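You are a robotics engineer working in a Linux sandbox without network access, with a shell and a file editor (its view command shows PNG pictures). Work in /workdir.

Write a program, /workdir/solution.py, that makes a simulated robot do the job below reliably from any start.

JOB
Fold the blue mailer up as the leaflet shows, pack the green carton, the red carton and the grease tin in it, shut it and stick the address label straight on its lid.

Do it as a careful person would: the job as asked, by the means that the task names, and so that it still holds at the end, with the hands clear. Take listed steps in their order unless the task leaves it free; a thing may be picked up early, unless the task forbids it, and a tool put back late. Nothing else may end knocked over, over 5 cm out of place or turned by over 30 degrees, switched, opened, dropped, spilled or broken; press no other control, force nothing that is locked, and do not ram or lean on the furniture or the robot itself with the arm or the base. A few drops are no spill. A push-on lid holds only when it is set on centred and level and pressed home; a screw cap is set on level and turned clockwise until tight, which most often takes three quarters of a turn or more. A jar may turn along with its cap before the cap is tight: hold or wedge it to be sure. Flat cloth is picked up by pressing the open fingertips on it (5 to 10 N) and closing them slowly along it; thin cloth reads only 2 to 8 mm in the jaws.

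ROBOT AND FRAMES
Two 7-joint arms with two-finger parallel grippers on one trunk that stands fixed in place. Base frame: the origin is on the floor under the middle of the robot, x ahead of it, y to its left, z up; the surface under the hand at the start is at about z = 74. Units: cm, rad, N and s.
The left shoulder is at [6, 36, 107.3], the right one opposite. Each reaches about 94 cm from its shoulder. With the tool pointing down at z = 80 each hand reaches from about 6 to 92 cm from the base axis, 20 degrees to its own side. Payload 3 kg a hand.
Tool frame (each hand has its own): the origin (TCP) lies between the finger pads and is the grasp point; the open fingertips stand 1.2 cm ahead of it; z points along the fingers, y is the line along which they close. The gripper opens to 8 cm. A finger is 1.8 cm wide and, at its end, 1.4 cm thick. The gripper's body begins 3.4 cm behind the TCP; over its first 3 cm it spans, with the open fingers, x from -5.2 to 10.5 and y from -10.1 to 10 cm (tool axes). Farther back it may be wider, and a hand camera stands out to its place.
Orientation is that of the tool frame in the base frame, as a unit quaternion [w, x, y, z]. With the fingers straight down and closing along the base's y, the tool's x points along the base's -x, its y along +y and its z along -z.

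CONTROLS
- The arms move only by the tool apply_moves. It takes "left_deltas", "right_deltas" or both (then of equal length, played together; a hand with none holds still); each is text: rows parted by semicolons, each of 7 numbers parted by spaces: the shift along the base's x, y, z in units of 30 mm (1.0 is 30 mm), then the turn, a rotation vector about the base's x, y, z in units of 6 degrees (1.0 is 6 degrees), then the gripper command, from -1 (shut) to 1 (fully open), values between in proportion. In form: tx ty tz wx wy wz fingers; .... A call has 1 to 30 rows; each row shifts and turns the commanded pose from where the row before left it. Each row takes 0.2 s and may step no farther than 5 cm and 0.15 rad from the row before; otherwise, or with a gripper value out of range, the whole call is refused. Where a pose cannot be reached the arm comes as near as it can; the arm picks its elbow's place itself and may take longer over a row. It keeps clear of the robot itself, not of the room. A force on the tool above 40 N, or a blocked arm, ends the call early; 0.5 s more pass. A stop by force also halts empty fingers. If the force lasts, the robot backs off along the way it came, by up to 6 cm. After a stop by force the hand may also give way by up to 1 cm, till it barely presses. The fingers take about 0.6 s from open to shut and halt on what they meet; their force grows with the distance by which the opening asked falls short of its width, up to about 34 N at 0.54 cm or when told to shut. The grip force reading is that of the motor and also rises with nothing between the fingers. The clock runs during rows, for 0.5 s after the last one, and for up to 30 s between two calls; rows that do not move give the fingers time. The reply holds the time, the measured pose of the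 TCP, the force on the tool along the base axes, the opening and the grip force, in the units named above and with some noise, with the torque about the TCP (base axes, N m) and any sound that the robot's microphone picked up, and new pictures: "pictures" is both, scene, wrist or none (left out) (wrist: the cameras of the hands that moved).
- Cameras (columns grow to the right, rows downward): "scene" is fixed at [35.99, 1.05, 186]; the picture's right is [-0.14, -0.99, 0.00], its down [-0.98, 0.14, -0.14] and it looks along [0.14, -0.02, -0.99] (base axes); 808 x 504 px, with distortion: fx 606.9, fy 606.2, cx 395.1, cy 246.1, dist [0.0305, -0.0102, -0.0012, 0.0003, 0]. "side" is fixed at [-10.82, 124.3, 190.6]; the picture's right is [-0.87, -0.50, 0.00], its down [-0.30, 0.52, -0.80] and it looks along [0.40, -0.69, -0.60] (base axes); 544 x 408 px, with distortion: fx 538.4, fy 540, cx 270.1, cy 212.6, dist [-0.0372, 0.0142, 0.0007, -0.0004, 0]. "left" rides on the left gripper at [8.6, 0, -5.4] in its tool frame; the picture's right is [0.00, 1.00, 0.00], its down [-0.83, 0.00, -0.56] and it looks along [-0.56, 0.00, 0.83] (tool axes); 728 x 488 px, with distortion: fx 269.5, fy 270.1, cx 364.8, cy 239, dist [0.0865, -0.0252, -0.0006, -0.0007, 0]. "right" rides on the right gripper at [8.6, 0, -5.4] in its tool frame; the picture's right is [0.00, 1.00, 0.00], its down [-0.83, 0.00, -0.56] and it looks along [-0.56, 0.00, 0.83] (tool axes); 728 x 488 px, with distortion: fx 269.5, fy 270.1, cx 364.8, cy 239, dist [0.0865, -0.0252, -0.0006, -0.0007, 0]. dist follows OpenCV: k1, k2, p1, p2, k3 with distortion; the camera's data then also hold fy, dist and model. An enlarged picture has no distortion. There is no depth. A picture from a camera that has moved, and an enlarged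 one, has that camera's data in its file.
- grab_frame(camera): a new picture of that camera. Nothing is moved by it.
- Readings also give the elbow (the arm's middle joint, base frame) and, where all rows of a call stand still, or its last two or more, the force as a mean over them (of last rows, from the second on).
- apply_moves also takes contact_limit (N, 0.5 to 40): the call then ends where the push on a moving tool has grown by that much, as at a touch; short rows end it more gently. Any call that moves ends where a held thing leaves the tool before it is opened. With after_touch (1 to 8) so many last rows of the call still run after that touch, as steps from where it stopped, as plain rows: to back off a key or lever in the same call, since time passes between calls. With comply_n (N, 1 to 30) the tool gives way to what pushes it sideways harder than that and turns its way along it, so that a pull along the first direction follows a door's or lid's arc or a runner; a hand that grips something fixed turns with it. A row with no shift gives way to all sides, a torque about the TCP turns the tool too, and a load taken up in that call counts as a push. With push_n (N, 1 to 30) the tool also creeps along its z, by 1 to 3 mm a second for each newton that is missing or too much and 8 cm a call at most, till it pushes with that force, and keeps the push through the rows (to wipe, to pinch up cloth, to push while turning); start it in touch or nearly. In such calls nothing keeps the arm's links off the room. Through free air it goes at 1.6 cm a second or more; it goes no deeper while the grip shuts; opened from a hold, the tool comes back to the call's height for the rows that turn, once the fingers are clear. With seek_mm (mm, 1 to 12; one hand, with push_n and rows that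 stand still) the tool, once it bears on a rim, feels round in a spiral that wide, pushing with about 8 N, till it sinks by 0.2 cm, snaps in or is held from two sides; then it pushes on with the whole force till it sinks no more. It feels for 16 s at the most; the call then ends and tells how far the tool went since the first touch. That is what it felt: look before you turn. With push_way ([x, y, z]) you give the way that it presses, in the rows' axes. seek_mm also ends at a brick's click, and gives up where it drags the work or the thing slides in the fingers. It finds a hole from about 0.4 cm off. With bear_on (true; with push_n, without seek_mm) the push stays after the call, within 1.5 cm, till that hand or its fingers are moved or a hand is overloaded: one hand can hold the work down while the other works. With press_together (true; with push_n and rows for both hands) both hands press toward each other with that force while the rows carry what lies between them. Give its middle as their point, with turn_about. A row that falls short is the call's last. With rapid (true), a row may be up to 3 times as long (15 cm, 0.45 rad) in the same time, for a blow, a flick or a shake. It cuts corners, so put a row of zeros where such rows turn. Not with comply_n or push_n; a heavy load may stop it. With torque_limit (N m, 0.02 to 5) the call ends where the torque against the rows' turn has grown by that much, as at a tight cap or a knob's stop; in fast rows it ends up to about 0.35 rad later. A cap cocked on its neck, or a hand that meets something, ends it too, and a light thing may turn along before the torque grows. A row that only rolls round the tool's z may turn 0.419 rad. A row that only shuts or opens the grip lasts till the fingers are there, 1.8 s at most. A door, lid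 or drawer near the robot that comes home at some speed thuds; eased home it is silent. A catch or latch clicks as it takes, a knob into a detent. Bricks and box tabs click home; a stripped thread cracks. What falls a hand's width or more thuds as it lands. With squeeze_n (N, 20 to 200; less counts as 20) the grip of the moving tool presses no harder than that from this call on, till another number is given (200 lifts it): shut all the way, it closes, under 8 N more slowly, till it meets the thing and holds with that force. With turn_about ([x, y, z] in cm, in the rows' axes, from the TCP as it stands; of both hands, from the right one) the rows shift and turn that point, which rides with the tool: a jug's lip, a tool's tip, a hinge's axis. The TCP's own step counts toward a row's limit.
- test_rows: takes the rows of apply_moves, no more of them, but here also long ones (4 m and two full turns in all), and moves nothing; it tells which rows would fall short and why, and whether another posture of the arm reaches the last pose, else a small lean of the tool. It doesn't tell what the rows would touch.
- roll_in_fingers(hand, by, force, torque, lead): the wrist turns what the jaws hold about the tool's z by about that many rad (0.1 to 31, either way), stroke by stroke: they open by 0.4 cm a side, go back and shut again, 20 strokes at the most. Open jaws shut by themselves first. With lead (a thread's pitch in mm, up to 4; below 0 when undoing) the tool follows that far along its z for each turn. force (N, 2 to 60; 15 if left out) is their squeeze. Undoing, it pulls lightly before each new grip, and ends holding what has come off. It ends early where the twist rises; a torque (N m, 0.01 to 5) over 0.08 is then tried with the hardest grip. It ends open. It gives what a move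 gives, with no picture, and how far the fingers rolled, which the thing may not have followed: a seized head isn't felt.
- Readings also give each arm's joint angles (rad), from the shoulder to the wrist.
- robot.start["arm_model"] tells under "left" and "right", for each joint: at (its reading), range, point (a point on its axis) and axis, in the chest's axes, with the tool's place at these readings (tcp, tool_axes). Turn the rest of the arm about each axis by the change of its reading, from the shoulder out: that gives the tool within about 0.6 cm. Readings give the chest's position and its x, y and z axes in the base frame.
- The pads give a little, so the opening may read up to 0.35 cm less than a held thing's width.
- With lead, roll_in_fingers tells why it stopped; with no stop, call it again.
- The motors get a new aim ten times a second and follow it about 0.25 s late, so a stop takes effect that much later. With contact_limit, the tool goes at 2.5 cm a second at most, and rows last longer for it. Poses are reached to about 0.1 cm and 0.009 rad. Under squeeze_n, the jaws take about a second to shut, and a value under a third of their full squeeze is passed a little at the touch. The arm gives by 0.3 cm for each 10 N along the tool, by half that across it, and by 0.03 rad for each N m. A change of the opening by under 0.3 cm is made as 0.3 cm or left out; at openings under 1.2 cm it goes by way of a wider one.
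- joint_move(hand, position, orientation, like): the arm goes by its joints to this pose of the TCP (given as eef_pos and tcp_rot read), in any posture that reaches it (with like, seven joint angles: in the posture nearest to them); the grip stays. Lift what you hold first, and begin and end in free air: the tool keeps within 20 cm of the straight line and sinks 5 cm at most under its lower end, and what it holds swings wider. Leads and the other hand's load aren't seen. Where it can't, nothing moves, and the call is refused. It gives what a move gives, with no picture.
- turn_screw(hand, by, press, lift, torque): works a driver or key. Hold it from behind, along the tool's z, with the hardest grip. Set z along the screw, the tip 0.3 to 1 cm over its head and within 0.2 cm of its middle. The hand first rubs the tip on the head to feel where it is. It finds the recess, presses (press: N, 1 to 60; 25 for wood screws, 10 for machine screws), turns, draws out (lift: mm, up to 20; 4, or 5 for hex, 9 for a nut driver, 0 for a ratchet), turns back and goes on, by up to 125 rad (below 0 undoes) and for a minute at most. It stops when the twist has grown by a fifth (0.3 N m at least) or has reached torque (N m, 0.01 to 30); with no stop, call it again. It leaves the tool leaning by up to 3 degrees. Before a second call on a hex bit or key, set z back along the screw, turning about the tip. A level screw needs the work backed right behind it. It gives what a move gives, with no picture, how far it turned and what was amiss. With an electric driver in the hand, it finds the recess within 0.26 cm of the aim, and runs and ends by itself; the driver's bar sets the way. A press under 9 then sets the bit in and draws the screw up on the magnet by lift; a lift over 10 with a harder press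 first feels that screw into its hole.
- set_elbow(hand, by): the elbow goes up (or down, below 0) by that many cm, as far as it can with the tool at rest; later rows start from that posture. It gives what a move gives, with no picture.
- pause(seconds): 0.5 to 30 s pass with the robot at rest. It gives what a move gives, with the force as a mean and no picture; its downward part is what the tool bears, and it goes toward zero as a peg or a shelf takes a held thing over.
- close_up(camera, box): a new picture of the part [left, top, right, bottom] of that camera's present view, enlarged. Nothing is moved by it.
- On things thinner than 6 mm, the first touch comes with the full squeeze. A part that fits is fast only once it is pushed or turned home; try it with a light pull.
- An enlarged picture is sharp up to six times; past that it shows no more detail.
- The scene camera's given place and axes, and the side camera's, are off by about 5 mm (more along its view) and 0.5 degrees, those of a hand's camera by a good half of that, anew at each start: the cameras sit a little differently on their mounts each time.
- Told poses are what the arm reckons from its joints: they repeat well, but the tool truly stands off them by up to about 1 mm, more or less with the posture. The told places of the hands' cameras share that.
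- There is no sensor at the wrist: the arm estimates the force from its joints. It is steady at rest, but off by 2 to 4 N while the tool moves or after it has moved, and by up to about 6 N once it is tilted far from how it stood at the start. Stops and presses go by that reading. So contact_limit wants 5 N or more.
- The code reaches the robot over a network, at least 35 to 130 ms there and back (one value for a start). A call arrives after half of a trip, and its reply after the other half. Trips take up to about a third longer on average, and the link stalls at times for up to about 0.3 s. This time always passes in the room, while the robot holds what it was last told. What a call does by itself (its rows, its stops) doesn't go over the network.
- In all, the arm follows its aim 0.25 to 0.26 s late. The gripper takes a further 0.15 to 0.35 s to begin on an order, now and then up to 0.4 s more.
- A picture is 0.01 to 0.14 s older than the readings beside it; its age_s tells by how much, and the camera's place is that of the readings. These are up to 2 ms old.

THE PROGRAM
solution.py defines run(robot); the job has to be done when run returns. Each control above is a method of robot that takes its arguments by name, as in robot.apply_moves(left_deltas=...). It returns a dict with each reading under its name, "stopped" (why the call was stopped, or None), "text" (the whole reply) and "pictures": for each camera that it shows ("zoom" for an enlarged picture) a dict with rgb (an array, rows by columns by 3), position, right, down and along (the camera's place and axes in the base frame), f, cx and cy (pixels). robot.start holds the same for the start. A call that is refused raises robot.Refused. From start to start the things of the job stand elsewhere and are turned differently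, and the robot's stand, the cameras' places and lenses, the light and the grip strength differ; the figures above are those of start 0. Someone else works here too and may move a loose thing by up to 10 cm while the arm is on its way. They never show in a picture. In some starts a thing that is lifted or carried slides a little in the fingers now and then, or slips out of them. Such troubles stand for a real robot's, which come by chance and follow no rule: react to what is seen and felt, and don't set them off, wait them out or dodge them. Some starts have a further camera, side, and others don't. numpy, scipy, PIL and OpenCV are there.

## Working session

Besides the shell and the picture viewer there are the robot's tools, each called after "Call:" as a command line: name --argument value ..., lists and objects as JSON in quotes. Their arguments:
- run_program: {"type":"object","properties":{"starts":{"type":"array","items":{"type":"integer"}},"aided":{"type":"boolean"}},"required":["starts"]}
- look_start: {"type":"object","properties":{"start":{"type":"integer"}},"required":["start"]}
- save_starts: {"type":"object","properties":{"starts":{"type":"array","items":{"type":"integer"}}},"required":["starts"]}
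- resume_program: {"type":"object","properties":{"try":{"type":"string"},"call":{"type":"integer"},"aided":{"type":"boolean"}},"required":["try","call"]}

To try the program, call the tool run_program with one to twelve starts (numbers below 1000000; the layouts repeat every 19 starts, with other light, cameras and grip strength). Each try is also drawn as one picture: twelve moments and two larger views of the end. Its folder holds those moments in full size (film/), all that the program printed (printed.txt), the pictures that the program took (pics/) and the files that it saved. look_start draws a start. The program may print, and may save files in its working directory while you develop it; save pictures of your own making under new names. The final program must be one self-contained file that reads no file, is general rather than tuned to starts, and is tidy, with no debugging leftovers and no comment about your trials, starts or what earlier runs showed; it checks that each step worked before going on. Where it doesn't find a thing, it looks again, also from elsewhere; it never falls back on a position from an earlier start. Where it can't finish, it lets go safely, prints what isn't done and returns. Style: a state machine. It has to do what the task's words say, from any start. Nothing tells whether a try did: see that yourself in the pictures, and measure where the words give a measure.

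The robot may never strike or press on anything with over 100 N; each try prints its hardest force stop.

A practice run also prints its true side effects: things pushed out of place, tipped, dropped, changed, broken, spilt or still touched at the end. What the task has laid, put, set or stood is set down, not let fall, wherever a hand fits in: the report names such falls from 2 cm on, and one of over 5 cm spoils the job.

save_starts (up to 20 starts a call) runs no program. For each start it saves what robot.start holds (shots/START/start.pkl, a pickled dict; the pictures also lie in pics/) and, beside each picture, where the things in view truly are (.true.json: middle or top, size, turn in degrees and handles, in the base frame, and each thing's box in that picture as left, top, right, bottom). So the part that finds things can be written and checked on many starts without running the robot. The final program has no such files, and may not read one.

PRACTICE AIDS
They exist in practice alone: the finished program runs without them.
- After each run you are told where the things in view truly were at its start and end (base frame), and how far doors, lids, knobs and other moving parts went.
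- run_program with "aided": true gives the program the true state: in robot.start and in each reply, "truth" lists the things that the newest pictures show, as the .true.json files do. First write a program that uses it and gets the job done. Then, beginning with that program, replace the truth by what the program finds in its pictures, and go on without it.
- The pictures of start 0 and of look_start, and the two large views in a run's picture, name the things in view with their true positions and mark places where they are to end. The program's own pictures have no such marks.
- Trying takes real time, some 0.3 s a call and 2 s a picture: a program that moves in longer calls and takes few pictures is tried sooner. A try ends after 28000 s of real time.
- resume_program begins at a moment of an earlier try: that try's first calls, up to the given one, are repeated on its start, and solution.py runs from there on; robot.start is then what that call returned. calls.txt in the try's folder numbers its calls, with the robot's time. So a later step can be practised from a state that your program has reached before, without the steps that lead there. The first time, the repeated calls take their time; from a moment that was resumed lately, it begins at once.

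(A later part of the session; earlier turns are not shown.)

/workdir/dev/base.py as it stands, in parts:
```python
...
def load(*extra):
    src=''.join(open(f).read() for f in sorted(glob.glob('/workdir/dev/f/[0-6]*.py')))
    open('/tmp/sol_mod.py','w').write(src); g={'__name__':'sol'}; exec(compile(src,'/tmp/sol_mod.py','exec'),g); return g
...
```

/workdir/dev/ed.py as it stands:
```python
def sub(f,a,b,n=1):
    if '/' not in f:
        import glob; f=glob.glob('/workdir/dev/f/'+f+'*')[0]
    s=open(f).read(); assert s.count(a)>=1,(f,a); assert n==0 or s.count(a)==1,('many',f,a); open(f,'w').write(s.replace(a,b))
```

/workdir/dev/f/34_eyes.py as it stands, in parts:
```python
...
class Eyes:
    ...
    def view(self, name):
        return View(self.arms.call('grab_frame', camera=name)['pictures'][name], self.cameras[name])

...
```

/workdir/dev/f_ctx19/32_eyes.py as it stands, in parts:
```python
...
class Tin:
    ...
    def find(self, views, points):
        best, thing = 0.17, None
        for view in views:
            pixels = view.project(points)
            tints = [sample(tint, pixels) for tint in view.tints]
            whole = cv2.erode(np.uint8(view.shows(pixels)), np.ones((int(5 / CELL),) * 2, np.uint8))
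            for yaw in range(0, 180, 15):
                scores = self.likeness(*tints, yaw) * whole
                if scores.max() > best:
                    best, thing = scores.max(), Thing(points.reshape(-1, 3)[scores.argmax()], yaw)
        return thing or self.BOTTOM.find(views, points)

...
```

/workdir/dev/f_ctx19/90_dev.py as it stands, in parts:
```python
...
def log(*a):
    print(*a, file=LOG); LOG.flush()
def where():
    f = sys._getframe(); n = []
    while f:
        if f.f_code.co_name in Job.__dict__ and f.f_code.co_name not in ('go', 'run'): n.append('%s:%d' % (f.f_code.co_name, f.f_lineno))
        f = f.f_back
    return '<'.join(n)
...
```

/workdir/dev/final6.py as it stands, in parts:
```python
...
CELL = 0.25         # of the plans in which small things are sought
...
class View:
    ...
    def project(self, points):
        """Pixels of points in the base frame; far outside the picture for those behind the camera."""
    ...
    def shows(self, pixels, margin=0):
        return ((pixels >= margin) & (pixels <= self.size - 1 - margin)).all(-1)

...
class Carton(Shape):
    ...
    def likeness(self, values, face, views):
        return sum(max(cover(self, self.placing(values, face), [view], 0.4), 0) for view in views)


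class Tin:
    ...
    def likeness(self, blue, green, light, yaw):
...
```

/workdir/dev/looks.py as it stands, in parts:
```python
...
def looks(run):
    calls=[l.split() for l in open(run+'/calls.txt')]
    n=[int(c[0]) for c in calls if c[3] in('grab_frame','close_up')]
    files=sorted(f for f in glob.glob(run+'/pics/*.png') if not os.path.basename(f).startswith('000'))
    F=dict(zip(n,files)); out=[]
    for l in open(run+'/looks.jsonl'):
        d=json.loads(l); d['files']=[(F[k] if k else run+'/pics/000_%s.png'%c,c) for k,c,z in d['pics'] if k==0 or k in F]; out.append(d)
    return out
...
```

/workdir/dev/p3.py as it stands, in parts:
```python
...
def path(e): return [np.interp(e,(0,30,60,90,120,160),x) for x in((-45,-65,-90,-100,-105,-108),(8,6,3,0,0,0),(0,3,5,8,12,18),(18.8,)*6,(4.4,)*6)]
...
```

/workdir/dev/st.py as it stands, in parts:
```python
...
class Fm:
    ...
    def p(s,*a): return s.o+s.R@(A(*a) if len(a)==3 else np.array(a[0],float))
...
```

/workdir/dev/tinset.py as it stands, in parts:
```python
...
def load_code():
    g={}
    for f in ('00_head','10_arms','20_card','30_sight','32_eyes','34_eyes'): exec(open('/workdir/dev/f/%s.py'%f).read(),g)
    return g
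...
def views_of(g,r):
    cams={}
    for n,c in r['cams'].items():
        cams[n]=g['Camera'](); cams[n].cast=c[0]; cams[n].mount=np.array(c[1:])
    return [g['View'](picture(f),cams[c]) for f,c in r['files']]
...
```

View /workdir/v/m1.png

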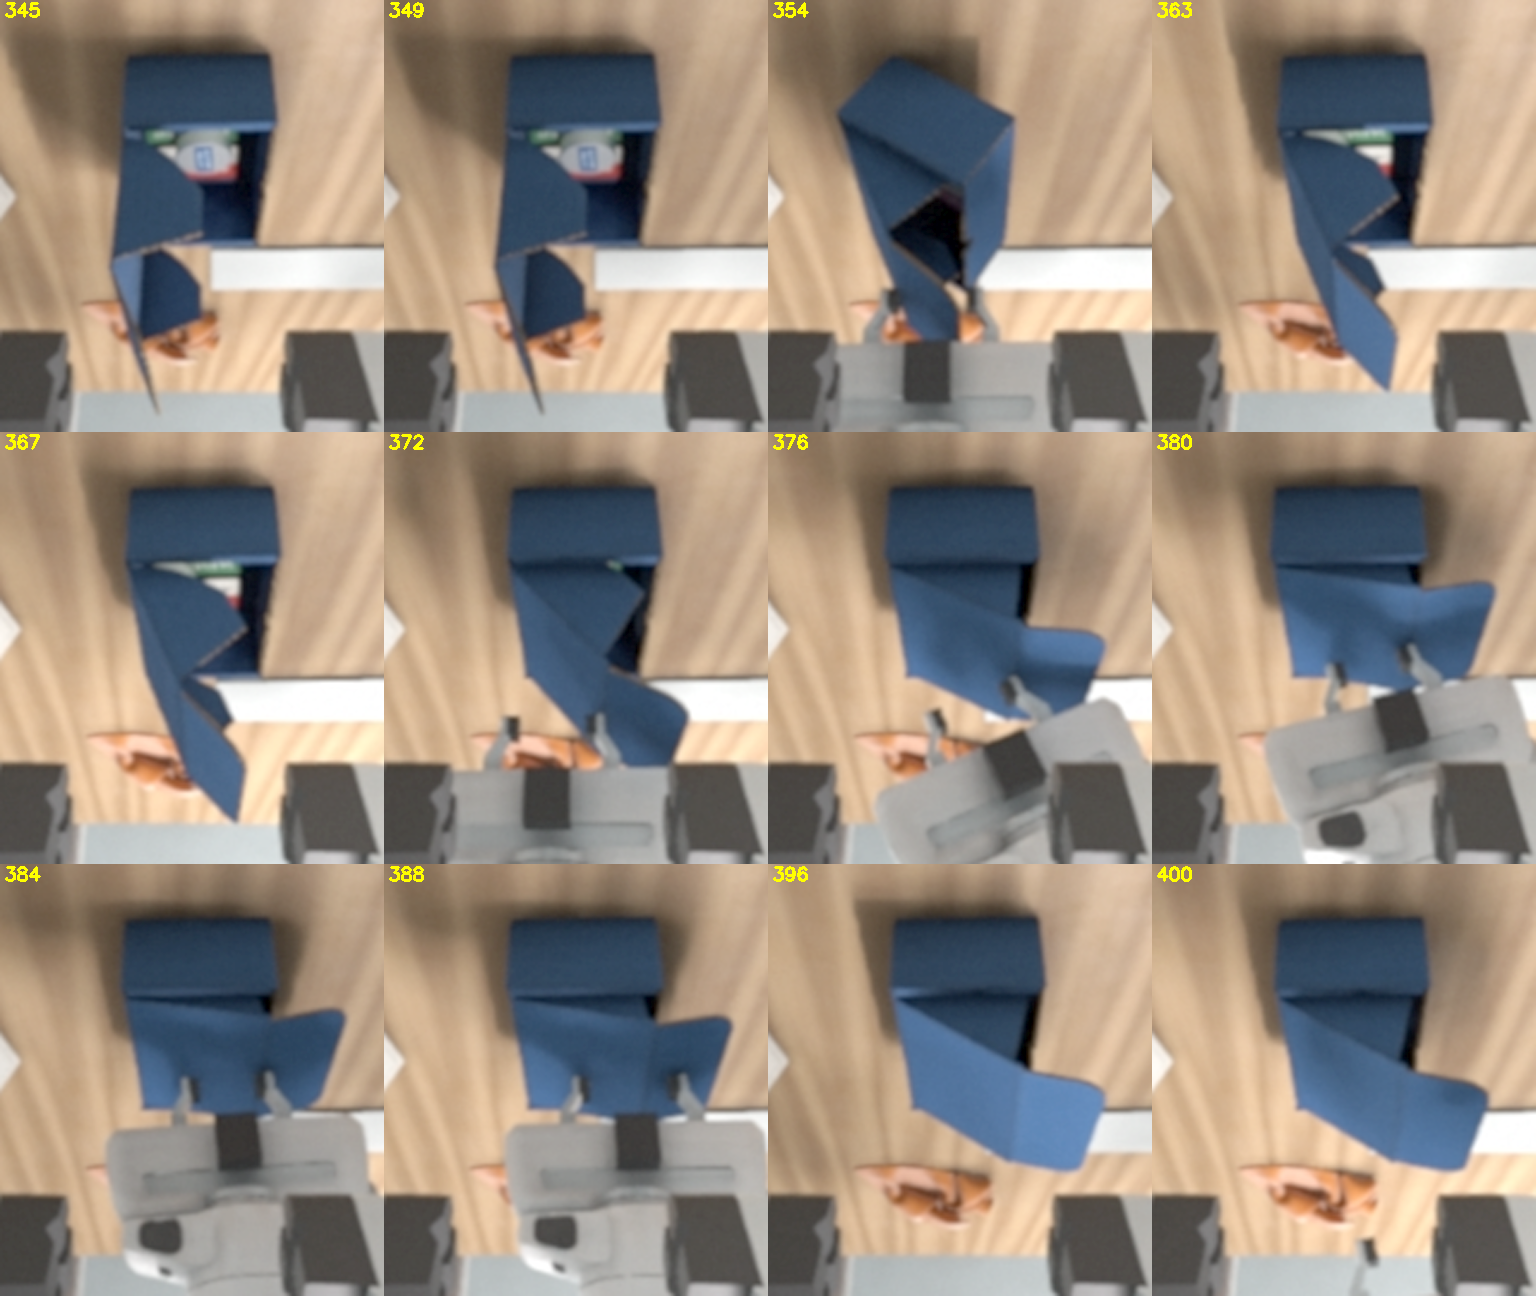

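```bash
cd /workdir; cat runs/149_start118/printed.txt; grep -v "^STATE" runs/150_start118/log.txt | awk '/== centre/{f=1} f' | cut -c1-210 | awk '/== wing/{exit} {print}' | sed -n '45,175p'
```

```text
take_up: the grease tin does not stay in sight and in place
take_up: the grease tin does not stay in sight and in place
Not done: pack the grease tin, shut the lid, stick the label
#216 t=443 take_up:1752 | l e0.08 F0,0,0 o6.17 el27,34 
#217 t=445 take_up:1754 | l e0.06 F0,0,0 o4.89 el27,34 
#218 t=447 take_up:1756 | l e0.06 F0,1,-2 o4.89 el21,35 
== place call 218
#219 t=451 approach:1430 | l e0.16 F3,0,-1 o4.89 el24,24 
      LOOK approach:1431<place:1812 [57.04, 0.03, -90.42] d=0.13 s=0.61 ERR=0.16 | 
#223 t=454 place:1814 | l e0.05 F2,-1,-2 o4.89 el25,23 
#224 t=457 place:1817 | l e0.06 F2,-1,0 o4.89 el27,22 
#225 t=459 place:1818 | l e0.06 F1,1,-1 o5.59 el27,22 
#226 t=462 place:1819 | l e0.05 F0,-2,-1 o5.59 el12,33 
#227 t=465 stand_back:1422 | l e0.03 F0,0,0 o5.59 el12,37 | r e0.04 F-2,1,0 o4.54 el12,-38 
      LOOK stand_back:1424<place:1821 [56.95, 0.01, -90.2] d=0.13 s=0.79 ERR=0.08 lid=0 | 
== pick call 230
      FIND red carton 3 (array([57.66,  2.95, 76.01]), -180.8, 1.5) ([57.7, 2.9, 75.1], 179.0, 0)
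== pick call 233
      FIND grease tin 3 (array([68. , 15.5, 76.4]), 90.0, 1.6) ([64.2, 32.0, 75.6], 96.0, 0)
#237 t=471 approach:1430 | r e0.14 F3,-2,0 o3.43 el17,-25 
      LOOK approach:1431<anchor:1470<move_box:1699<pick:1718 [56.91, 0.04, -90.36] d=0.08 s=0.66 ERR=0.10 | 
#241 t=476 anchor:1471 | r e0.12 F-1,-2,2 o0.27 el22,-20 
#242 t=477 carry:1478 | r e0.05 F1,0,-1 o0.27 el21,-21 
#243 t=479 carry:1481 | r e0.06 F1,-1,1 o0.27 el21,-25 
#244 t=481 carry:1484 | r e0.12 F-2,-1,2 o0.27 el22,-24 
#245 t=482 carry:1489 | r e0.12 F0,0,1 o0.27 el22,-24 
#246 t=486 move_box:1701 | r e0.10 F1,-2,1 o3.37 el5,-40 
#247 t=488 stand_back:1422 | l e0.06 F1,-2,-1 o5.59 el12,37 | r e0.05 F0,-2,0 o3.37 el12,-38 
      LOOK stand_back:1424<move_box:1702<pick:1718 [54.98, -9.5, -89.89] d=0.12 s=0.79 ERR=0.10 lid=0(0) | 
== pick call 250
      FIND grease tin 3 (array([64.25, 31.25, 76.4 ]), 90.0, 1.6) ([64.2, 32.0, 75.6], 96.0, 0)
#254 t=493 approach:1430 | l e0.12 F0,0,-2 o3.37 el19,22 
      LOOK approach:1431<anchor:1470<move_box:1699<pick:1718 [55.04, -9.51, -90.07] d=0.09 s=0.63 ERR=0.16 | 
#258 t=498 anchor:1471 | l e0.14 F0,-1,0 o0.27 el24,20 
#259 t=500 carry:1478 | l e0.05 F0,0,-3 o0.27 el23,20 
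#260 t=502 carry:1481 | l e0.09 F1,0,-2 o0.27 el24,24 
#261 t=505 carry:1484 | l e0.07 F1,-1,-3 o0.27 el24,23 
#262 t=505 carry:1489 | l e0.08 F1,-1,-3 o0.27 el24,23 
#263 t=510 move_box:1701 | l e0.09 F1,0,-2 o3.37 el9,34 
#264 t=512 stand_back:1422 | l e0.08 F1,0,-1 o3.37 el12,37 | r e0.02 F0,0,-3 o3.37 el12,-38 
      LOOK stand_back:1424<move_box:1702<pick:1718 [57.06, -0.07, -89.76] d=0.09 s=0.78 ERR=0.07 lid=0 | 
== pick call 267
      FIND grease tin 3 (array([68.  , 15.25, 76.4 ]), 90.0, 1.6) ([64.2, 32.0, 75.6], 96.0, 0)
#271 t=516 approach:1430 | r e0.15 F0,-2,0 o3.37 el17,-24 
      LOOK approach:1431<anchor:1470<move_box:1699<pick:1718 [57.0, -0.04, -89.95] d=0.10 s=0.66 ERR=0.10 | 
#275 t=522 anchor:1471 | r e0.12 F-1,-4,2 o0.27 el22,-20 
#276 t=523 carry:1478 | r e0.06 F1,-1,-3 o0.27 el21,-21 
#277 t=525 carry:1481 | r e0.04 F2,0,-1 o0.27 el20,-25 
#278 t=527 carry:1484 | r e0.10 F0,0,-1 o0.27 el21,-24 
#279 t=528 carry:1489 | r e0.10 F0,-1,1 o0.27 el21,-24 
#280 t=532 move_box:1701 | r e0.09 F-1,-1,-1 o3.37 el5,-41 
#281 t=534 stand_back:1422 | l e0.04 F2,-2,-1 o3.37 el12,37 | r e0.04 F1,-1,-1 o3.37 el12,-39 
      LOOK stand_back:1424<move_box:1702<pick:1718 [55.02, -10.03, -90.06] d=0.08 s=0.78 ERR=0.05 lid=0(0) | 
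== pick call 284
      FIND address label 3 None ([45.9, -39.8, 81.5], -90.0, 0)
      FIND grease tin 3 None ([64.2, 32.0, 75.6], 96.0, 0)
#288 t=539 pick:1714 | l e0.05 F0,0,-2 o3.37 el21,28 
      FIND address label 2 None ([45.9, -39.8, 81.5], -90.0, 0)
      FIND grease tin 2 None ([64.2, 32.0, 75.6], 96.0, 0)
#291 t=542 pick:1714 | l e0.11 F0,-1,-1 o3.37 el20,29 
      FIND address label 2 None ([45.9, -39.8, 81.5], -90.0, 0)
      FIND grease tin 2 None ([64.2, 32.0, 75.6], 96.0, 0)
#294 t=545 pick:1714 | l e0.04 F1,0,-1 o3.37 el19,27 
      FIND address label 2 None ([45.9, -39.8, 81.5], -90.0, 0)
      FIND grease tin 2 None ([64.2, 32.0, 75.6], 96.0, 0)
#297 t=549 pick:1714 | l e0.05 F2,-1,-1 o3.37 el12,38 | r e0.03 F0,-2,0 o3.37 el12,-39 
#298 t=550 pick:1714 | l e0.04 F1,-1,-1 o3.37 el12,38 | r e0.02 F2,-2,-1 o3.37 el12,-39 
#302 t=553 pick:1714 | l e0.06 F2,0,0 o3.37 el20,28 | r e0.06 F0,-1,2 o3.37 el20,-26 
#305 t=556 pick:1714 | l e0.09 F0,-2,-1 o3.37 el12,38 | r e0.05 F0,-1,0 o3.37 el12,-39 
      FIND grease tin 5 (array([64.25, 32.  , 76.4 ]), 105.0, 1.6) ([64.2, 32.0, 75.6], 96.0, 0)
#306 t=565 approach:1430 | l e0.12 F0,-1,-1 o3.37 el18,21 
      LOOK approach:1431<anchor:1470<move_box:1699<pick:1718 [55.08, -10.02, -90.29] d=0.10 s=0.63 ERR=0.14 | 
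#310 t=570 anchor:1471 | l e0.02 F2,0,-1 o0.27 el22,18 
#311 t=571 carry:1478 | l e0.06 F2,-2,-3 o0.27 el22,18 
#312 t=573 carry:1481 | l e0.08 F-1,0,-3 o0.27 el22,22 
#313 t=575 carry:1484 | l e0.08 F1,-1,-2 o0.27 el23,21 
#314 t=576 carry:1489 | l e0.05 F1,0,-2 o0.27 el23,21 
#315 t=580 move_box:1701 | l e0.09 F2,-1,-2 o3.37 el9,35 
#316 t=582 stand_back:1422 | l e0.05 F1,0,0 o3.37 el12,38 | r e0.03 F2,-1,1 o3.37 el11,-39 
      LOOK stand_back:1424<move_box:1702<pick:1718 [57.02, -0.03, -89.95] d=0.06 s=0.79 ERR=0.04 lid=0 | 
== pick call 319
      FIND grease tin 3 (array([64.25, 32.  , 76.4 ]), 105.0, 1.6) ([64.2, 32.0, 75.6], 96.0, 0)
== take_up call 322
#323 t=586 hover_over:1775 | l e0.06 F2,0,-1 o6.17 el23,29 
      FIND grease tin 2 (array([64.25, 32.  , 76.4 ]), 105.0, 1.6) ([64.2, 32.0, 75.6], 96.0, 0)
#326 t=588 hover_over:1775 | l e0.09 F1,-1,-3 o6.17 el27,27 
      FIND grease tin 2 (array([68. , 16. , 76.4]), 90.0, 1.6) ([64.2, 32.0, 75.6], 96.0, 0)
#329 t=590 hover_over:1775 | l e0.02 F0,1,-3 o6.17 el28,22 
      FIND address label 2 None ([45.9, -39.8, 81.5], -90.0, 0)
      FIND grease tin 2 None ([64.2, 32.0, 75.6], 96.0, 0)
TROUBLE the grease tin does not stay in sight and in place
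== recover call 331
#332 t=592 withdraw:2047 | l e0.05 F1,0,-2 o7.97 el28,22 
#333 t=593 withdraw:2047 | l e0.08 F0,0,-3 o7.97 el27,22 
#334 t=595 withdraw:2047 | l e0.06 F0,-1,-2 o7.97 el26,26 
#335 t=598 withdraw:2050 | l e0.09 F2,-2,-3 o7.97 el11,38 | r e0.06 F-1,-2,0 o3.37 el12,-39 
#336 t=599 stand_back:1422 | l e0.11 F0,-1,-3 o7.97 el12,38 | r e0.05 F-2,0,-1 o3.37 el12,-39 
      LOOK stand_back:1424<recover:2026 [57.11, -0.4, -90.93] d=0.56 s=0.77 ERR=0.06 lid=-0 | 
== make_room call 339
      FIND green carton 3 None ([57.7, -3.2, 75.1], 179.0, 0)
      FIND red carton 3 (array([57.68,  0.02, 75.94]), -1.7, 1.5) ([57.8, 2.5, 75.1], 179.0, 0)
      FIND grease tin 3 (array([64.25, 31.75, 76.4 ]), 90.0, 1.6) ([64.2, 32.0, 75.6], 96.0, 0)
== pick call 348
      FIND grease tin 3 (array([64.25, 31.75, 76.4 ]), 90.0, 1.6) ([64.2, 32.0, 75.6], 96.0, 0)
== take_up call 351
#352 t=605 hover_over:1775 | l e0.10 F0,-1,-2 o6.17 el23,29 
      FIND grease tin 2 (array([64.25, 32.  , 76.4 ]), 105.0, 1.6) ([64.2, 32.0, 75.6], 96.0, 0)
#355 t=606 hover_over:1775 | l e0.09 F-1,-1,-1 o6.17 el27,27 
      FIND grease tin 2 (array([64. , 32. , 76.4]), 90.0, 1.6) ([64.2, 32.0, 75.6], 96.0, 0)
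#358 t=608 take_up:1751 | l e0.11 F-1,-1,0 o6.17 el28,27 
#359 t=610 take_up:1752 | l e0.08 F0,0,-2 o6.17 el30,26 
#360 t=612 take_up:1754 | l e0.05 F0,0,-2 o4.96 el30,26 
#361 t=614 take_up:1756 | l e0.06 F1,0,-3 o4.96 el25,28 
== place call 361
#362 t=620 approach:1430 | l e0.07 F0,0,-2 o4.96 el15,10 
      LOOK approach:1431<place:1812 [57.16, -0.39, -91.04] d=0.08 s=0.61 ERR=0.15 | 
#366 t=622 place:1814 | l e0.08 F0,-1,-2 o4.96 el16,10 
#367 t=625 place:1817 | l e0.05 F0,0,-1 o4.96 el17,9 
#368 t=627 place:1818 | l e0.04 F0,0,0 o5.66 el17,9 
#369 t=630 place:1819 | l e0.08 F1,1,-1 o5.66 el8,22 
#370 t=633 stand_back:1422 | l e0.07 F2,-1,-1 o5.66 el12,35 | r e0.05 F-1,-1,1 o3.37 el12,-39 
#371 t=638 joint_move | l e0.04 F1,1,-1 o5.66 el12,37 
   straighten left [ 2.1   0.08 -2.27  2.12  0.47  1.19 -1.96] [-0.01 -0.05 -0.14  2.11  0.4   1.18 -1.9 ]
      LOOK stand_back:1424<place:1821 [57.09, -0.4, -90.9] d=0.10 s=0.78 ERR=0.06 lid=0 | 
== pick call 374
      FIND grease tin 3 (array([57.15, -0.33, 76.2 ]), 105.0, 1.6) ([56.7, -0.4, 76.7], -85.0, 0)
== pick call 377
```

```bash
cd /workdir; cat dev/tinset.py; cat dev/looks.py | head -60; python3 - <<'E'
import json
for l in open('/workdir/runs/150_start118/looks.jsonl'):
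    r=json.loads(l)
    if r['kind']=='find' and r['name']=='grease tin': print(r['pics'],[round(x,1) for x in r['near']])
E
```

```text
import sys,pickle; sys.path.insert(0,'/workdir/dev')
from looks import *
def load_code():
    g={}
    for f in ('00_head','10_arms','20_card','30_sight','32_eyes','34_eyes'): exec(open('/workdir/dev/f/%s.py'%f).read(),g)
    return g
def records(name):
    out=[]
    for run in sorted(glob.glob('/workdir/runs/*')):
        if not os.path.exists(run+'/looks.jsonl') or not os.path.exists(run+'/log.txt'): continue
        cal=[l for l in open(run+'/log.txt') if l.startswith('CAL')]
        if not cal: continue
        cal=cal[0][4:]; i=cal.index('} [')+1; cams=json.loads(cal[:i]); B=json.loads(cal[i:])
        try: L=looks(run)
        except Exception as e: continue
        seen=set()
        for d in L:
            if d['kind']=='find' and d['name']==name and name in d['truth'] and len(d['files'])>1:
                t=d['truth'][name]; f=d['files']
                whole='zoom' not in f[0][0]
                if not whole:
                    k=max(i for i,(x,c) in enumerate(f) if c=='scene'); f=f[k:]
                key=(tuple(t['centre']),len(f),tuple(np.round(json.load(open(f[min(1,len(f)-1)][0][:-4]+'.json'))['position'])))
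                if key in seen: continue
                seen.add(key)
                out.append(dict(run=os.path.basename(run),files=f,cams=cams,B=B,t=t,near=d['near'],whole=whole,truth=d['truth']))
    return out
def views_of(g,r):
    cams={}
    for n,c in r['cams'].items():
        cams[n]=g['Camera'](); cams[n].cast=c[0]; cams[n].mount=np.array(c[1:])
    return [g['View'](picture(f),cams[c]) for f,c in r['files']]
if __name__=='__main__':
    for n in ('grease tin','green carton','red carton','address label'):
        R=records(n); print(n,len(R),len({r['run'] for r in R})); pickle.dump(R,open('/workdir/dev/set_%s.pkl'%n.split()[0],'wb'))
    g=load_code(); R=pickle.load(open('/workdir/dev/set_grease.pkl','rb')); tiles=[]
    for r in R[::2]:
        c=np.array(r['t']['centre'])+(0,0,.8); P=g['around']((0,0,0),4,.1)@g['rot_z'](r['t']['yaw']).T+c
        for v in views_of(g,r)[:2]:
            tiles.append(g['sample'](v.rgb,v.project(P))[::-1].astype('uint8'))
    tiles=tiles[:160]; tiles+=[tiles[0]*0]*(-len(tiles)%20)
    cv2.imwrite('/workdir/v/m1.png',np.vstack([np.hstack(tiles[i:i+20]) for i in range(0,len(tiles),20)])[:,:,::-1])
import json,glob,os,re,cv2,numpy as np
def looks(run):
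    calls=[l.split() for l in open(run+'/calls.txt')]
    n=[int(c[0]) for c in calls if c[3] in('grab_frame','close_up')]
    files=sorted(f for f in glob.glob(run+'/pics/*.png') if not os.path.basename(f).startswith('000'))
    F=dict(zip(n,files)); out=[]
    for l in open(run+'/looks.jsonl'):
        d=json.loads(l); d['files']=[(F[k] if k else run+'/pics/000_%s.png'%c,c) for k,c,z in d['pics'] if k==0 or k in F]; out.append(d)
    return out
def picture(f):
    p=json.load(open(f[:-4]+'.json')); p['rgb']=cv2.imread(f)[:,:,::-1].copy(); return p
if __name__=='__main__':
    import sys
    for i,d in enumerate(looks(sys.argv[1])):
        if len(sys.argv)<3 or re.search(sys.argv[2],d['where']): print(i,d['kind'],re.sub(r'look:\d+<','',d['where']),*[os.path.basename(f) for f,c in d['files']])
[[234, 'scene', True], [235, 'left', False], [236, 'right', False]] [56.9, 31.4, 76.4]
[[248, 'scene', True], [249, 'left', False], [250, 'right', False], [251, 'scene', True], [252, 'left', False], [253, 'right', False]] [67.9, 15.4, 76.4]
[[265, 'scene', True], [266, 'left', False], [267, 'right', False], [268, 'scene', True], [269, 'left', False], [270, 'right', False]] [64.1, 31.1, 76.4]
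[] [67.9, 15.1, 76.4]
[] [67.9, 15.1, 76.4]
[] [67.9, 15.1, 76.4]
[] [67.9, 15.1, 76.4]
[[299, 'scene', False], [300, 'left', False], [301, 'right', False], [303, 'left', False], [304, 'right', False]] [55.0, 1.9, 76.4]
[[317, 'scene', True], [318, 'left', False], [319, 'right', False], [320, 'scene', True], [321, 'left', False], [322, 'right', False]] [64.1, 31.9, 76.4]
[[324, 'scene', True], [325, 'left', False]] [64.1, 31.9, 76.4]
[[327, 'scene', True], [328, 'left', False]] [64.1, 31.9, 76.4]
[] [67.9, 15.9, 75.6]
[[346, 'scene', True], [347, 'left', False], [348, 'right', False]] [67.9, 15.9, 76.4]
[[349, 'scene', True], [350, 'left', False], [351, 'right', False]] [67.9, 15.9, 76.4]
[[353, 'scene', True], [354, 'left', False]] [64.1, 31.6, 76.4]
[[356, 'scene', True], [357, 'left', False]] [64.1, 31.9, 76.4]
[[372, 'scene', True], [373, 'left', False], [374, 'right', False], [375, 'scene', True], [376, 'left', False], [377, 'right', False]] [56.8, -0.5, 76.2]
```

```bash
cd /workdir/dev; cat > h1.py <<'E'
import sys; sys.path.insert(0,'/workdir/dev')
from tinset import *
g=load_code(); run='/workdir/runs/150_start118'
cal=[l for l in open(run+'/log.txt') if l.startswith('CAL')][0][4:]; cams=json.loads(cal[:cal.index('} [')+1])
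L=[d for d in looks(run) if d['kind']=='find' and d['name']=='grease tin' and d['files']]
tiles=[]
for d in (L[0],L[1],L[2],L[6]):
    f=d['files']; k=max(i for i,(x,c) in enumerate(f) if c=='scene'); f=f[k:]
    V=views_of(g,dict(cams=cams,files=f)); T=g['GOODS']['grease tin']
    for v in V[:2]:
        P=g['around'](np.array(d['near'])+.125,16)
        px=v.project(P); tints=[g['sample'](t,px) for t in v.tints]
        whole=cv2.erode(np.uint8(v.shows(px)),np.ones((20,20),np.uint8))
        S=np.max([T.likeness(*tints,y)*whole for y in range(0,180,15)],0)
        i=np.unravel_index(S.argmax(),S.shape); print(P[i],S.max(), 'true', S[np.linalg.norm(P[...,:2]-(64.2,32),axis=-1)<1.5].max(initial=-1))
        im=cv2.resize(g['sample'](v.rgb,v.project(g['around'](np.array(d['near']),16,.085))).astype('uint8'),(380,380))[:,:,::-1].copy()
        cv2.circle(im,(int(i[1]*380/128),int(i[0]*380/128)),35,(0,0,255),1); tiles.append(im)
cv2.imwrite('/workdir/v/m1.png',np.vstack([np.hstack(tiles[i:i+4]) for i in (0,4)]))
E
python3 h1.py
```

```text
[68.    15.5   76.525] 0.734138 true 0.3896221
[64.25  32.    76.525] 0.37401745 true 0.37401745
[64.25  31.25  76.525] 0.20631212 true 0.20631212
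[64.25  31.25  76.525] 0.105152175 true 0.105152175
[68.    15.25  76.525] 0.51796556 true 0.39172837
[64.25  32.    76.525] 0.36322263 true 0.36322263
[68.    16.    76.525] 0.4814577 true 0.13423313
[64.5   32.    76.525] 0.33022627 true 0.33022627
```

View /workdir/v/m1.png

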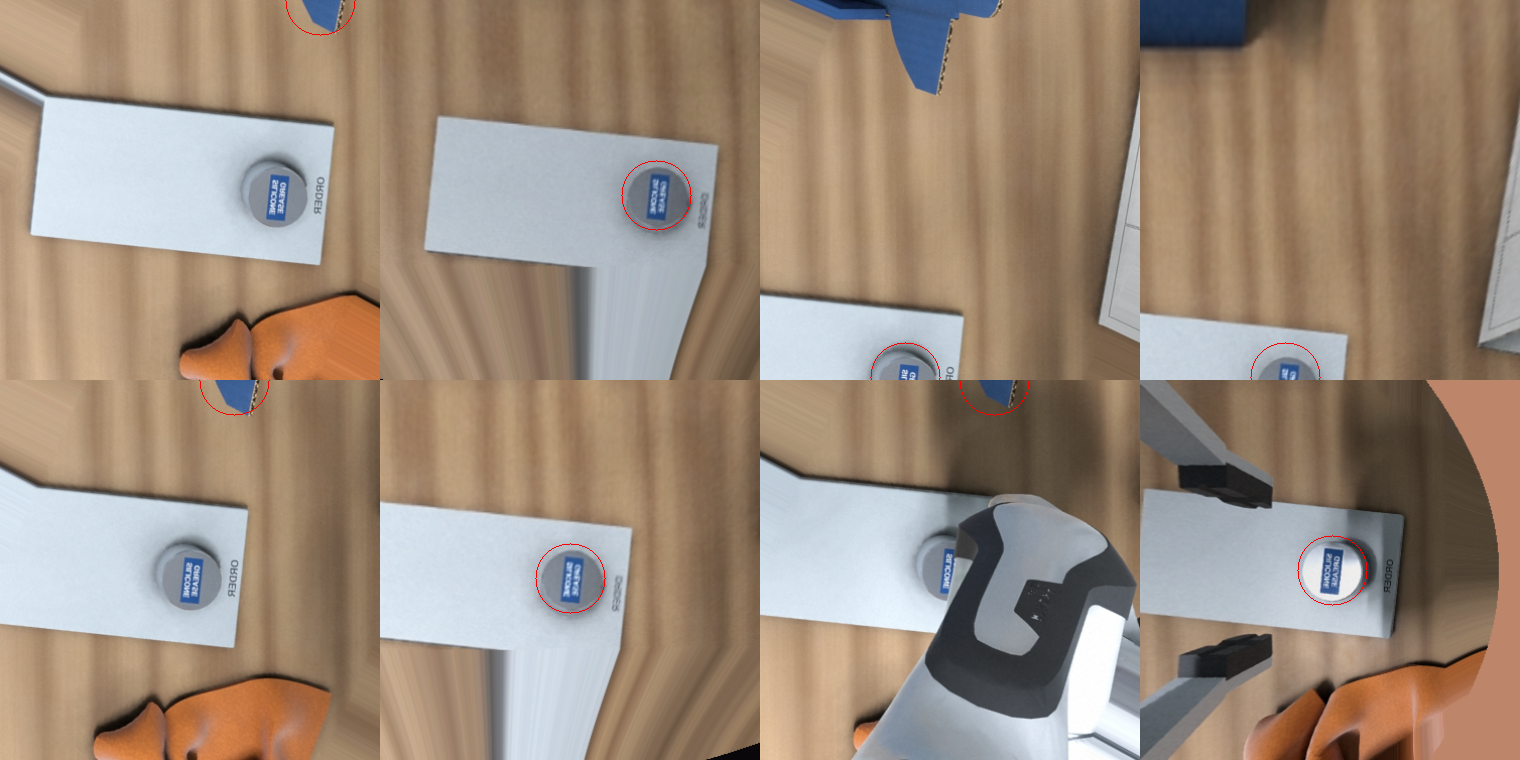

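```bash
cd /workdir/dev; cp -r f f_ctx21; nproc; time python3 tinset.py; cat > h2.py <<'E'
import sys; sys.path.insert(0,'/workdir/dev')
from tinset import *
from multiprocessing import Pool
g=load_code(); R=pickle.load(open('/workdir/dev/set_grease.pkl','rb'))
T=g['GOODS']['grease tin']; CELL=.25
def parts(blue,green,light,yaw):
    ramp,turned,grid=g['ramp'],g['turned'],g['grid']
    def means(image, boxes):
        masks = [ramp(np.max([u0 - u, u - u1, v0 - v, v - v1], 0), CELL / 2, -CELL / 2) for u0, u1, v0, v1 in boxes]
        return np.array([cv2.filter2D(image, -1, mask / mask.sum()) for mask in masks])
    u, v = np.moveaxis(turned(grid(-3, 3 + CELL, -3, 3 + CELL, 0, CELL)[..., :2], -yaw), -1, 0)
    lid, whole = means(blue, T.BESIDE), [(-1.6, 1.6, -1.7, 1.7)]
    contrast = means(blue, T.PATCH).min(0) - np.maximum(lid.max(0), means(blue, T.BEYOND).max(0))
    left, words, right = means(light, T.PATCH)
    faults = (np.ptp(lid, axis=0) - 0.15, -0.15 - lid.min(0), 2 * means(np.abs(green), whole)[0] - 0.2,
              -0.8 - words, 0.08 + np.maximum(left, right) - words)
    return contrast, np.maximum(faults,0)
def one(r):
    out=[]
    try: V=views_of(g,r)
    except Exception as e: return out
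    c=np.array(r['t']['centre'])
    for v,(f,cam) in zip(V,r['files']):
        P=g['grid'](r['B'][0]-4,r['B'][1],-62,66,c[2]+.8,.25) if r['whole'] else g['around']((*r['near'][:2],r['near'][2]),22)
        px=v.project(P); tints=[g['sample'](t,px) for t in v.tints]
        whole=cv2.erode(np.uint8(v.shows(px)),np.ones((20,20),np.uint8),borderValue=0)>0
        near=np.linalg.norm(P[...,:2]-c[:2],axis=-1)<2.5
        rows={0:[],1:[]}
        for y in range(0,180,15):
            C,F=parts(*tints,y); S=C-F.sum(0)
            for k,m in ((1,near&whole),(0,~near&whole)):
                if m.any():
                    i=np.unravel_index(np.where(m,S,-9).argmax(),S.shape); rows[k].append((S[i],C[i],*F[(slice(None),*i)],*P[i][:2]))
        out.append((f,max(rows[1],default=None),max(rows[0],default=None)))
    return out
if __name__=='__main__':
    cv2.setNumThreads(1)
    with Pool(4) as p: O=p.map(one,R)
    pickle.dump(O,open('/workdir/dev/tin_scores.pkl','wb'))
    np.set_printoptions(precision=2,suppress=True,linewidth=200)
    bad=sorted([(b[0],f,b,a) for o in O for f,a,b in o if b],key=lambda x:-x[0])
    for s,f,b,a in bad[:14]: print(f[14:],np.array(b),a and round(a[0],2))
    best=np.array([max([a[0] for f,a,b in o if a],default=-1) for o in O]); print(len(O),np.percentile(best,[0,1,2,5,10,25,50,90]))
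    C=np.array([a[1] for o in O for f,a,b in o if a and a[0]>.17]); print(np.percentile(C,[0,5,50,95,100]))
E
time python3 h2.py
```

```text
2
grease tin 252 54
green carton 349 60
125_start31/pics/334_left.png [ 0.23  0.23  0.    0.    0.    0.    0.   61.97 -6.27] -0.54
105_start25/pics/274_zoom.png [ 0.16  0.35  0.    0.15  0.    0.    0.04 65.08 55.68] 0.46
126_start27/pics/449_zoom.png [ 0.13  0.24  0.09  0.    0.    0.02  0.   43.76 -6.46] -0.01
110_start20/pics/288_zoom.png [ 0.1   0.11  0.02  0.    0.    0.    0.   53.22 -8.38] 0.29
096_start20/pics/292_zoom.png [ 0.08  0.1   0.02  0.    0.    0.    0.   53.41 -8.34] 0.28
125_start22/pics/420_left.png [  0.06   0.06   0.     0.     0.     0.     0.    56.33 -13.84] 0.06
105_start35/pics/386_left.png [ 0.04  0.04  0.    0.    0.    0.    0.   36.52 31.71] 0.28
126_start27/pics/407_left.png [ 0.04  0.05  0.    0.    0.    0.    0.   41.87 44.62] 0.36
105_start25/pics/251_zoom.png [ 0.03  0.26  0.    0.18  0.    0.    0.05 65.62 55.88] 0.43
126_start27/pics/468_zoom.png [  0.03   0.03   0.     0.     0.     0.     0.    51.89 -16.47] 0.38
110_start25/pics/268_zoom.png [ 0.03  0.3   0.    0.2   0.    0.    0.07 65.88 55.88] 0.44
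120_start53/pics/264_left.png [ 0.02  0.02  0.    0.    0.    0.    0.   40.87 33.12] 0.4
150_start118/pics/339_right.png [  0.02   0.02   0.     0.     0.     0.     0.    50.25 -14.75] -0.08
125_start22/pics/368_zoom.png [ 0.02  0.02  0.    0.    0.    0.    0.   24.88 29.88] -0.02
252 [-1.   -0.19 -0.07  0.    0.23  0.29  0.34  0.43]
[0.17 0.21 0.34 0.46 0.59]Traceback (most recent call last):
  File "/workdir/dev/tinset.py", line 35, in <module>
    R=records(n); print(n,len(R),len({r['run'] for r in R})); pickle.dump(R,open('/workdir/dev/set_%s.pkl'%n.split()[0],'wb'))
  File "/workdir/dev/tinset.py", line 22, in records
    k=max(i for i,(x,c) in enumerate(f) if c=='scene'); f=f[k:]
ValueError: max() iterable argument is empty

real	0m2.016s
user	0m1.818s
sys	0m0.104s

real	1m20.282s
user	2m35.502s
sys	0m2.750s
```

```bash
cd /workdir/dev; cat ed.py; python3 - <<'E'
import sys; sys.path.insert(0,'/workdir/dev')
from ed import sub
sub('32',"whole = cv2.erode(np.uint8(view.shows(pixels)), np.ones((int(5 / CELL),) * 2, np.uint8))","whole = cv2.erode(np.uint8(view.shows(pixels)), np.ones((int(5 / CELL),) * 2, np.uint8), borderValue=0)")
E
grep -n "borderValue" f/32_eyes.py; grep -h "FIND grease" ../runs/125_start31/log.txt | cut -c1-150; grep -v "^STATE" ../runs/150_start109/log.txt | sed -n '1,200p' | awk '/== square_up/{f=1} f' | cut -c1-230 | head -80
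```

```text
def sub(f,a,b,n=1):
    if '/' not in f:
        import glob; f=glob.glob('/workdir/dev/f/'+f+'*')[0]
    s=open(f).read(); assert s.count(a)>=1,(f,a); assert n==0 or s.count(a)==1,('many',f,a); open(f,'w').write(s.replace(a,b))
156:            whole = cv2.erode(np.uint8(view.shows(pixels)), np.ones((int(5 / CELL),) * 2, np.uint8), borderValue=0)
      FIND grease tin 3 (array([65.25, 27.  , 76.4 ]), 90.0, 1.6) ([65.0, 27.1, 75.6], 96.0, 0)
      FIND grease tin 2 (array([65. , 27. , 76.4]), 90.0, 1.6) ([65.0, 27.1, 75.6], 96.0, 0)
      FIND grease tin 2 (array([65. , 27. , 76.4]), 90.0, 1.6) ([65.0, 27.1, 75.6], 96.0, 0)
      FIND grease tin 3 None ([50.2, 4.6, 76.6], -113.0, 67)
      FIND grease tin 2 (array([62.1 , -6.14, 76.2 ]), 135.0, 1.6) ([50.2, 4.6, 76.6], -113.0, 67)
== square_up call 35
#36 t=89 approach:1430 | l e0.11 F3,0,-1 o3.99 el14,28 
      LOOK approach:1431<take_front_wall:1451<square_up:1553 [45.43, -1.65, -94.82] d=0.01 s=0.85 ERR=0.22 | 
#40 t=94 take_front_wall:1452 | l e0.06 F4,0,-1 o0.27 el20,23 
#41 t=95 carry:1478 | l e0.07 F2,2,-3 o0.27 el18,25 
#42 t=97 carry:1481 | l e0.05 F2,0,-2 o0.27 el19,26 
#43 t=102 carry:1484 | l e0.03 F3,0,2 o0.27 el21,24 
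#44 t=103 carry:1489 | l e0.02 F2,1,4 o0.27 el21,24 
#45 t=104 leave_front_wall:1458 | l e0.02 F2,0,1 o3.49 el21,24 
#46 t=106 leave_front_wall:1461 | l e0.08 F3,1,0 o3.49 el14,29 
#47 t=109 stand_back:1422 | l e0.02 F2,-1,0 o3.49 el12,37 | r e0.08 F1,-1,0 o0.00 el12,-37 
      LOOK stand_back:1424<square_up:1556 [50.54, 2.44, -89.93] d=0.12 s=0.92 ERR=0.24 floor=0 B=0 F=87 | 
== square_up call 50
== back_wall call 50
#51 t=114 approach:1430 | l e0.04 F3,1,2 o3.99 el14,30 
      LOOK approach:1431<take_front_wall:1451<back_wall:1562 [50.55, 2.45, -89.94] d=0.01 s=0.90 ERR=0.20 | 
#55 t=119 take_front_wall:1452 | l e0.01 F4,1,1 o0.27 el21,25 
#56 t=122 start_back_crease:1586 | r e0.03 F1,-1,1 o0.00 el30,-28 
#57 t=129 start_back_crease:1587 | r e0.56 F-1,-2,11 o0.00 el33,-27 
#58 t=133 start_back_crease:1588 | l e0.11 F1,2,0 o0.27 el33,27 
#59 t=144 pause 
#60 t=146 start_back_crease:1592 | l e0.05 F2,0,-2 o0.27 el23,27 
#61 t=151 start_back_crease:1593 | r e0.07 F0,0,-1 o0.00 el24,-30 
#62 t=154 back_wall:1566 | l e0.02 F2,0,2 o0.27 el21,25 
#63 t=158 back_wall:1569 | r e0.09 F3,1,0 o0.00 el33,-25 
#64 t=160 leave_front_wall:1458 | l e0.05 F3,0,-1 o3.49 el21,25 
#65 t=162 leave_front_wall:1461 | l e0.05 F4,0,-1 o3.49 el13,30 
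#66 t=168 back_wall:1573 | l e0.53 F0,3,13 o7.98 el25,26 
#67 t=170 back_wall:1573 | l e0.82 F-4,5,22 o7.98 el25,26 
#68 t=174 back_wall:1574 | r e13.04 F1,-1,-1 o0.00 el14,-30 stopped in row 15 (left hand): the force on the tool passed its limit at 40 N (the readings are the left forearm leant on something, up to 20 N
TROUBLE stopped in row 15 (left hand): the force on the tool passed its limit at 40 N (the readings are from after the stop); the commanded pose is now the measured one
== recover call 68
#69 t=175 withdraw:2047 | l e0.05 F1,1,3 o7.98 el25,26 | r e0.15 F2,-1,-1 o1.99 el14,-30 
#70 t=177 withdraw:2047 | l e0.09 F2,1,0 o7.98 el19,29 | r e0.20 F0,0,-1 o1.99 el12,-31 
#71 t=179 withdraw:2047 | l e0.15 F3,1,0 o7.98 el9,37 | r e0.17 F1,2,-1 o1.99 el0,-37 
#72 t=182 withdraw:2050 | l e0.07 F3,2,1 o7.98 el12,38 | r e0.18 F0,0,0 o1.99 el12,-37 
#73 t=183 stand_back:1422 | l e0.03 F3,2,0 o7.98 el12,38 | r e0.14 F1,0,0 o1.99 el12,-37 
      LOOK stand_back:1424<recover:2026 [36.55, 9.82, -135.2] d=23.72 s=0.90 ERR=0.78 floor=43 B=43 lid=-1 F=85(85) | 
== square_up call 76
#77 t=190 approach:1430 | l e0.06 F2,1,2 o3.99 el18,23 
      LOOK approach:1431<take_front_wall:1451<square_up:1553 [36.55, 9.86, -135.27] d=0.06 s=0.72 ERR=0.14 | 
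#81 t=195 take_front_wall:1452 | l e0.03 F2,0,2 o0.27 el18,23 
#82 t=197 carry:1478 | l e0.10 F2,0,0 o0.27 el12,31 
#83 t=201 carry:1481 | l e0.10 F3,1,-2 o0.27 el16,23 
#84 t=206 carry:1484 | l e0.16 F4,-1,0 o0.27 el18,21 stopped in row 24 (left hand): the force on the tool changed by as much as was asked; the comma
#85 t=210 carry:1486 | l e0.06 F4,0,0 o0.27 el18,20 
#86 t=212 leave_front_wall:1458 | l e0.05 F4,0,0 o3.49 el18,20 
#87 t=214 leave_front_wall:1461 | l e0.11 F3,0,-1 o3.49 el13,28 
#88 t=216 stand_back:1422 | l e0.07 F4,1,-1 o3.49 el12,39 | r e0.08 F0,0,0 o1.99 el12,-37 
      LOOK stand_back:1424<square_up:1556 [50.6, 2.49, -89.67] d=0.19 s=0.65 ERR=0.55 floor=34 B=72 F=52 | 
== square_up call 91
== back_wall call 91
#92 t=223 approach:1430 | l e0.08 F2,0,-1 o3.99 el15,32 
      LOOK approach:1431<take_front_wall:1451<back_wall:1562 [50.59, 2.5, -89.64] d=0.01 s=0.61 ERR=1.57 | F=85 B=37
#96 t=228 take_front_wall:1452 | l e0.09 F3,-1,0 o0.00 el20,33 
TROUBLE the mailer is not in the left hand
== recover call 96
#97 t=231 withdraw:2047 | l e0.01 F3,0,0 o1.99 el20,33 
#98 t=232 withdraw:2047 | l e0.06 F4,0,-3 o1.99 el16,32 
#99 t=234 withdraw:2047 | l e0.08 F4,0,0 o1.99 el0,27 
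#100 t=237 withdraw:2050 | l e0.20 F1,0,0 o1.99 el12,36 | r e0.06 F1,0,-1 o1.99 el12,-37 
#101 t=238 stand_back:1422 | l e0.15 F2,0,0 o1.99 el12,36 | r e0.05 F1,0,-2 o1.99 el12,-37 
      LOOK stand_back:1424<recover:2026 [50.58, 2.49, -89.66] d=0.02 s=0.64 ERR=0.35 floor=35 B=72 lid=-0 F=52 | 
== square_up call 104
== back_wall call 104
#105 t=243 approach:1430 | l e0.17 F4,1,1 o3.99 el15,32 
      LOOK approach:1431<take_front_wall:1451<back_wall:1562 [50.59, 2.5, -89.64] d=0.02 s=0.61 ERR=1.58 | F=85 B=37
#109 t=248 take_front_wall:1452 | l e0.16 F2,1,1 o0.00 el20,33 
TROUBLE the mailer is not in the left hand
== recover call 109
#110 t=251 withdraw:2047 | l e0.00 F2,1,1 o1.99 el20,33 
#111 t=252 withdraw:2047 | l e0.05 F4,-1,-1 o1.99 el17,33 
#112 t=254 withdraw:2047 | l e0.08 F2,0,-1 o1.99 el0,26 
#113 t=257 withdraw:2050 | l e0.12 F4,1,-1 o1.99 el12,35 | r e0.04 F2,0,-1 o1.99 el12,-37 
#114 t=258 stand_back:1422 | l e0.12 F4,1,-1 o1.99 el12,36 | r e0.08 F2,0,0 o1.99 el12,-37 
      LOOK stand_back:1424<recover:2026 [50.6, 2.5, -89.66] d=0.02 s=0.64 ERR=0.36 floor=34 B=72 lid=-0 F=52 | 
== square_up call 117
== back_wall call 117
#118 t=263 approach:1430 | l e0.14 F3,0,0 o3.99 el16,34 
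      LOOK approach:1431<take_front_wall:1451<back_wall:1562 [50.59, 2.49, -89.63] d=0.01 s=0.61 ERR=1.58 | F=85 B=37
```

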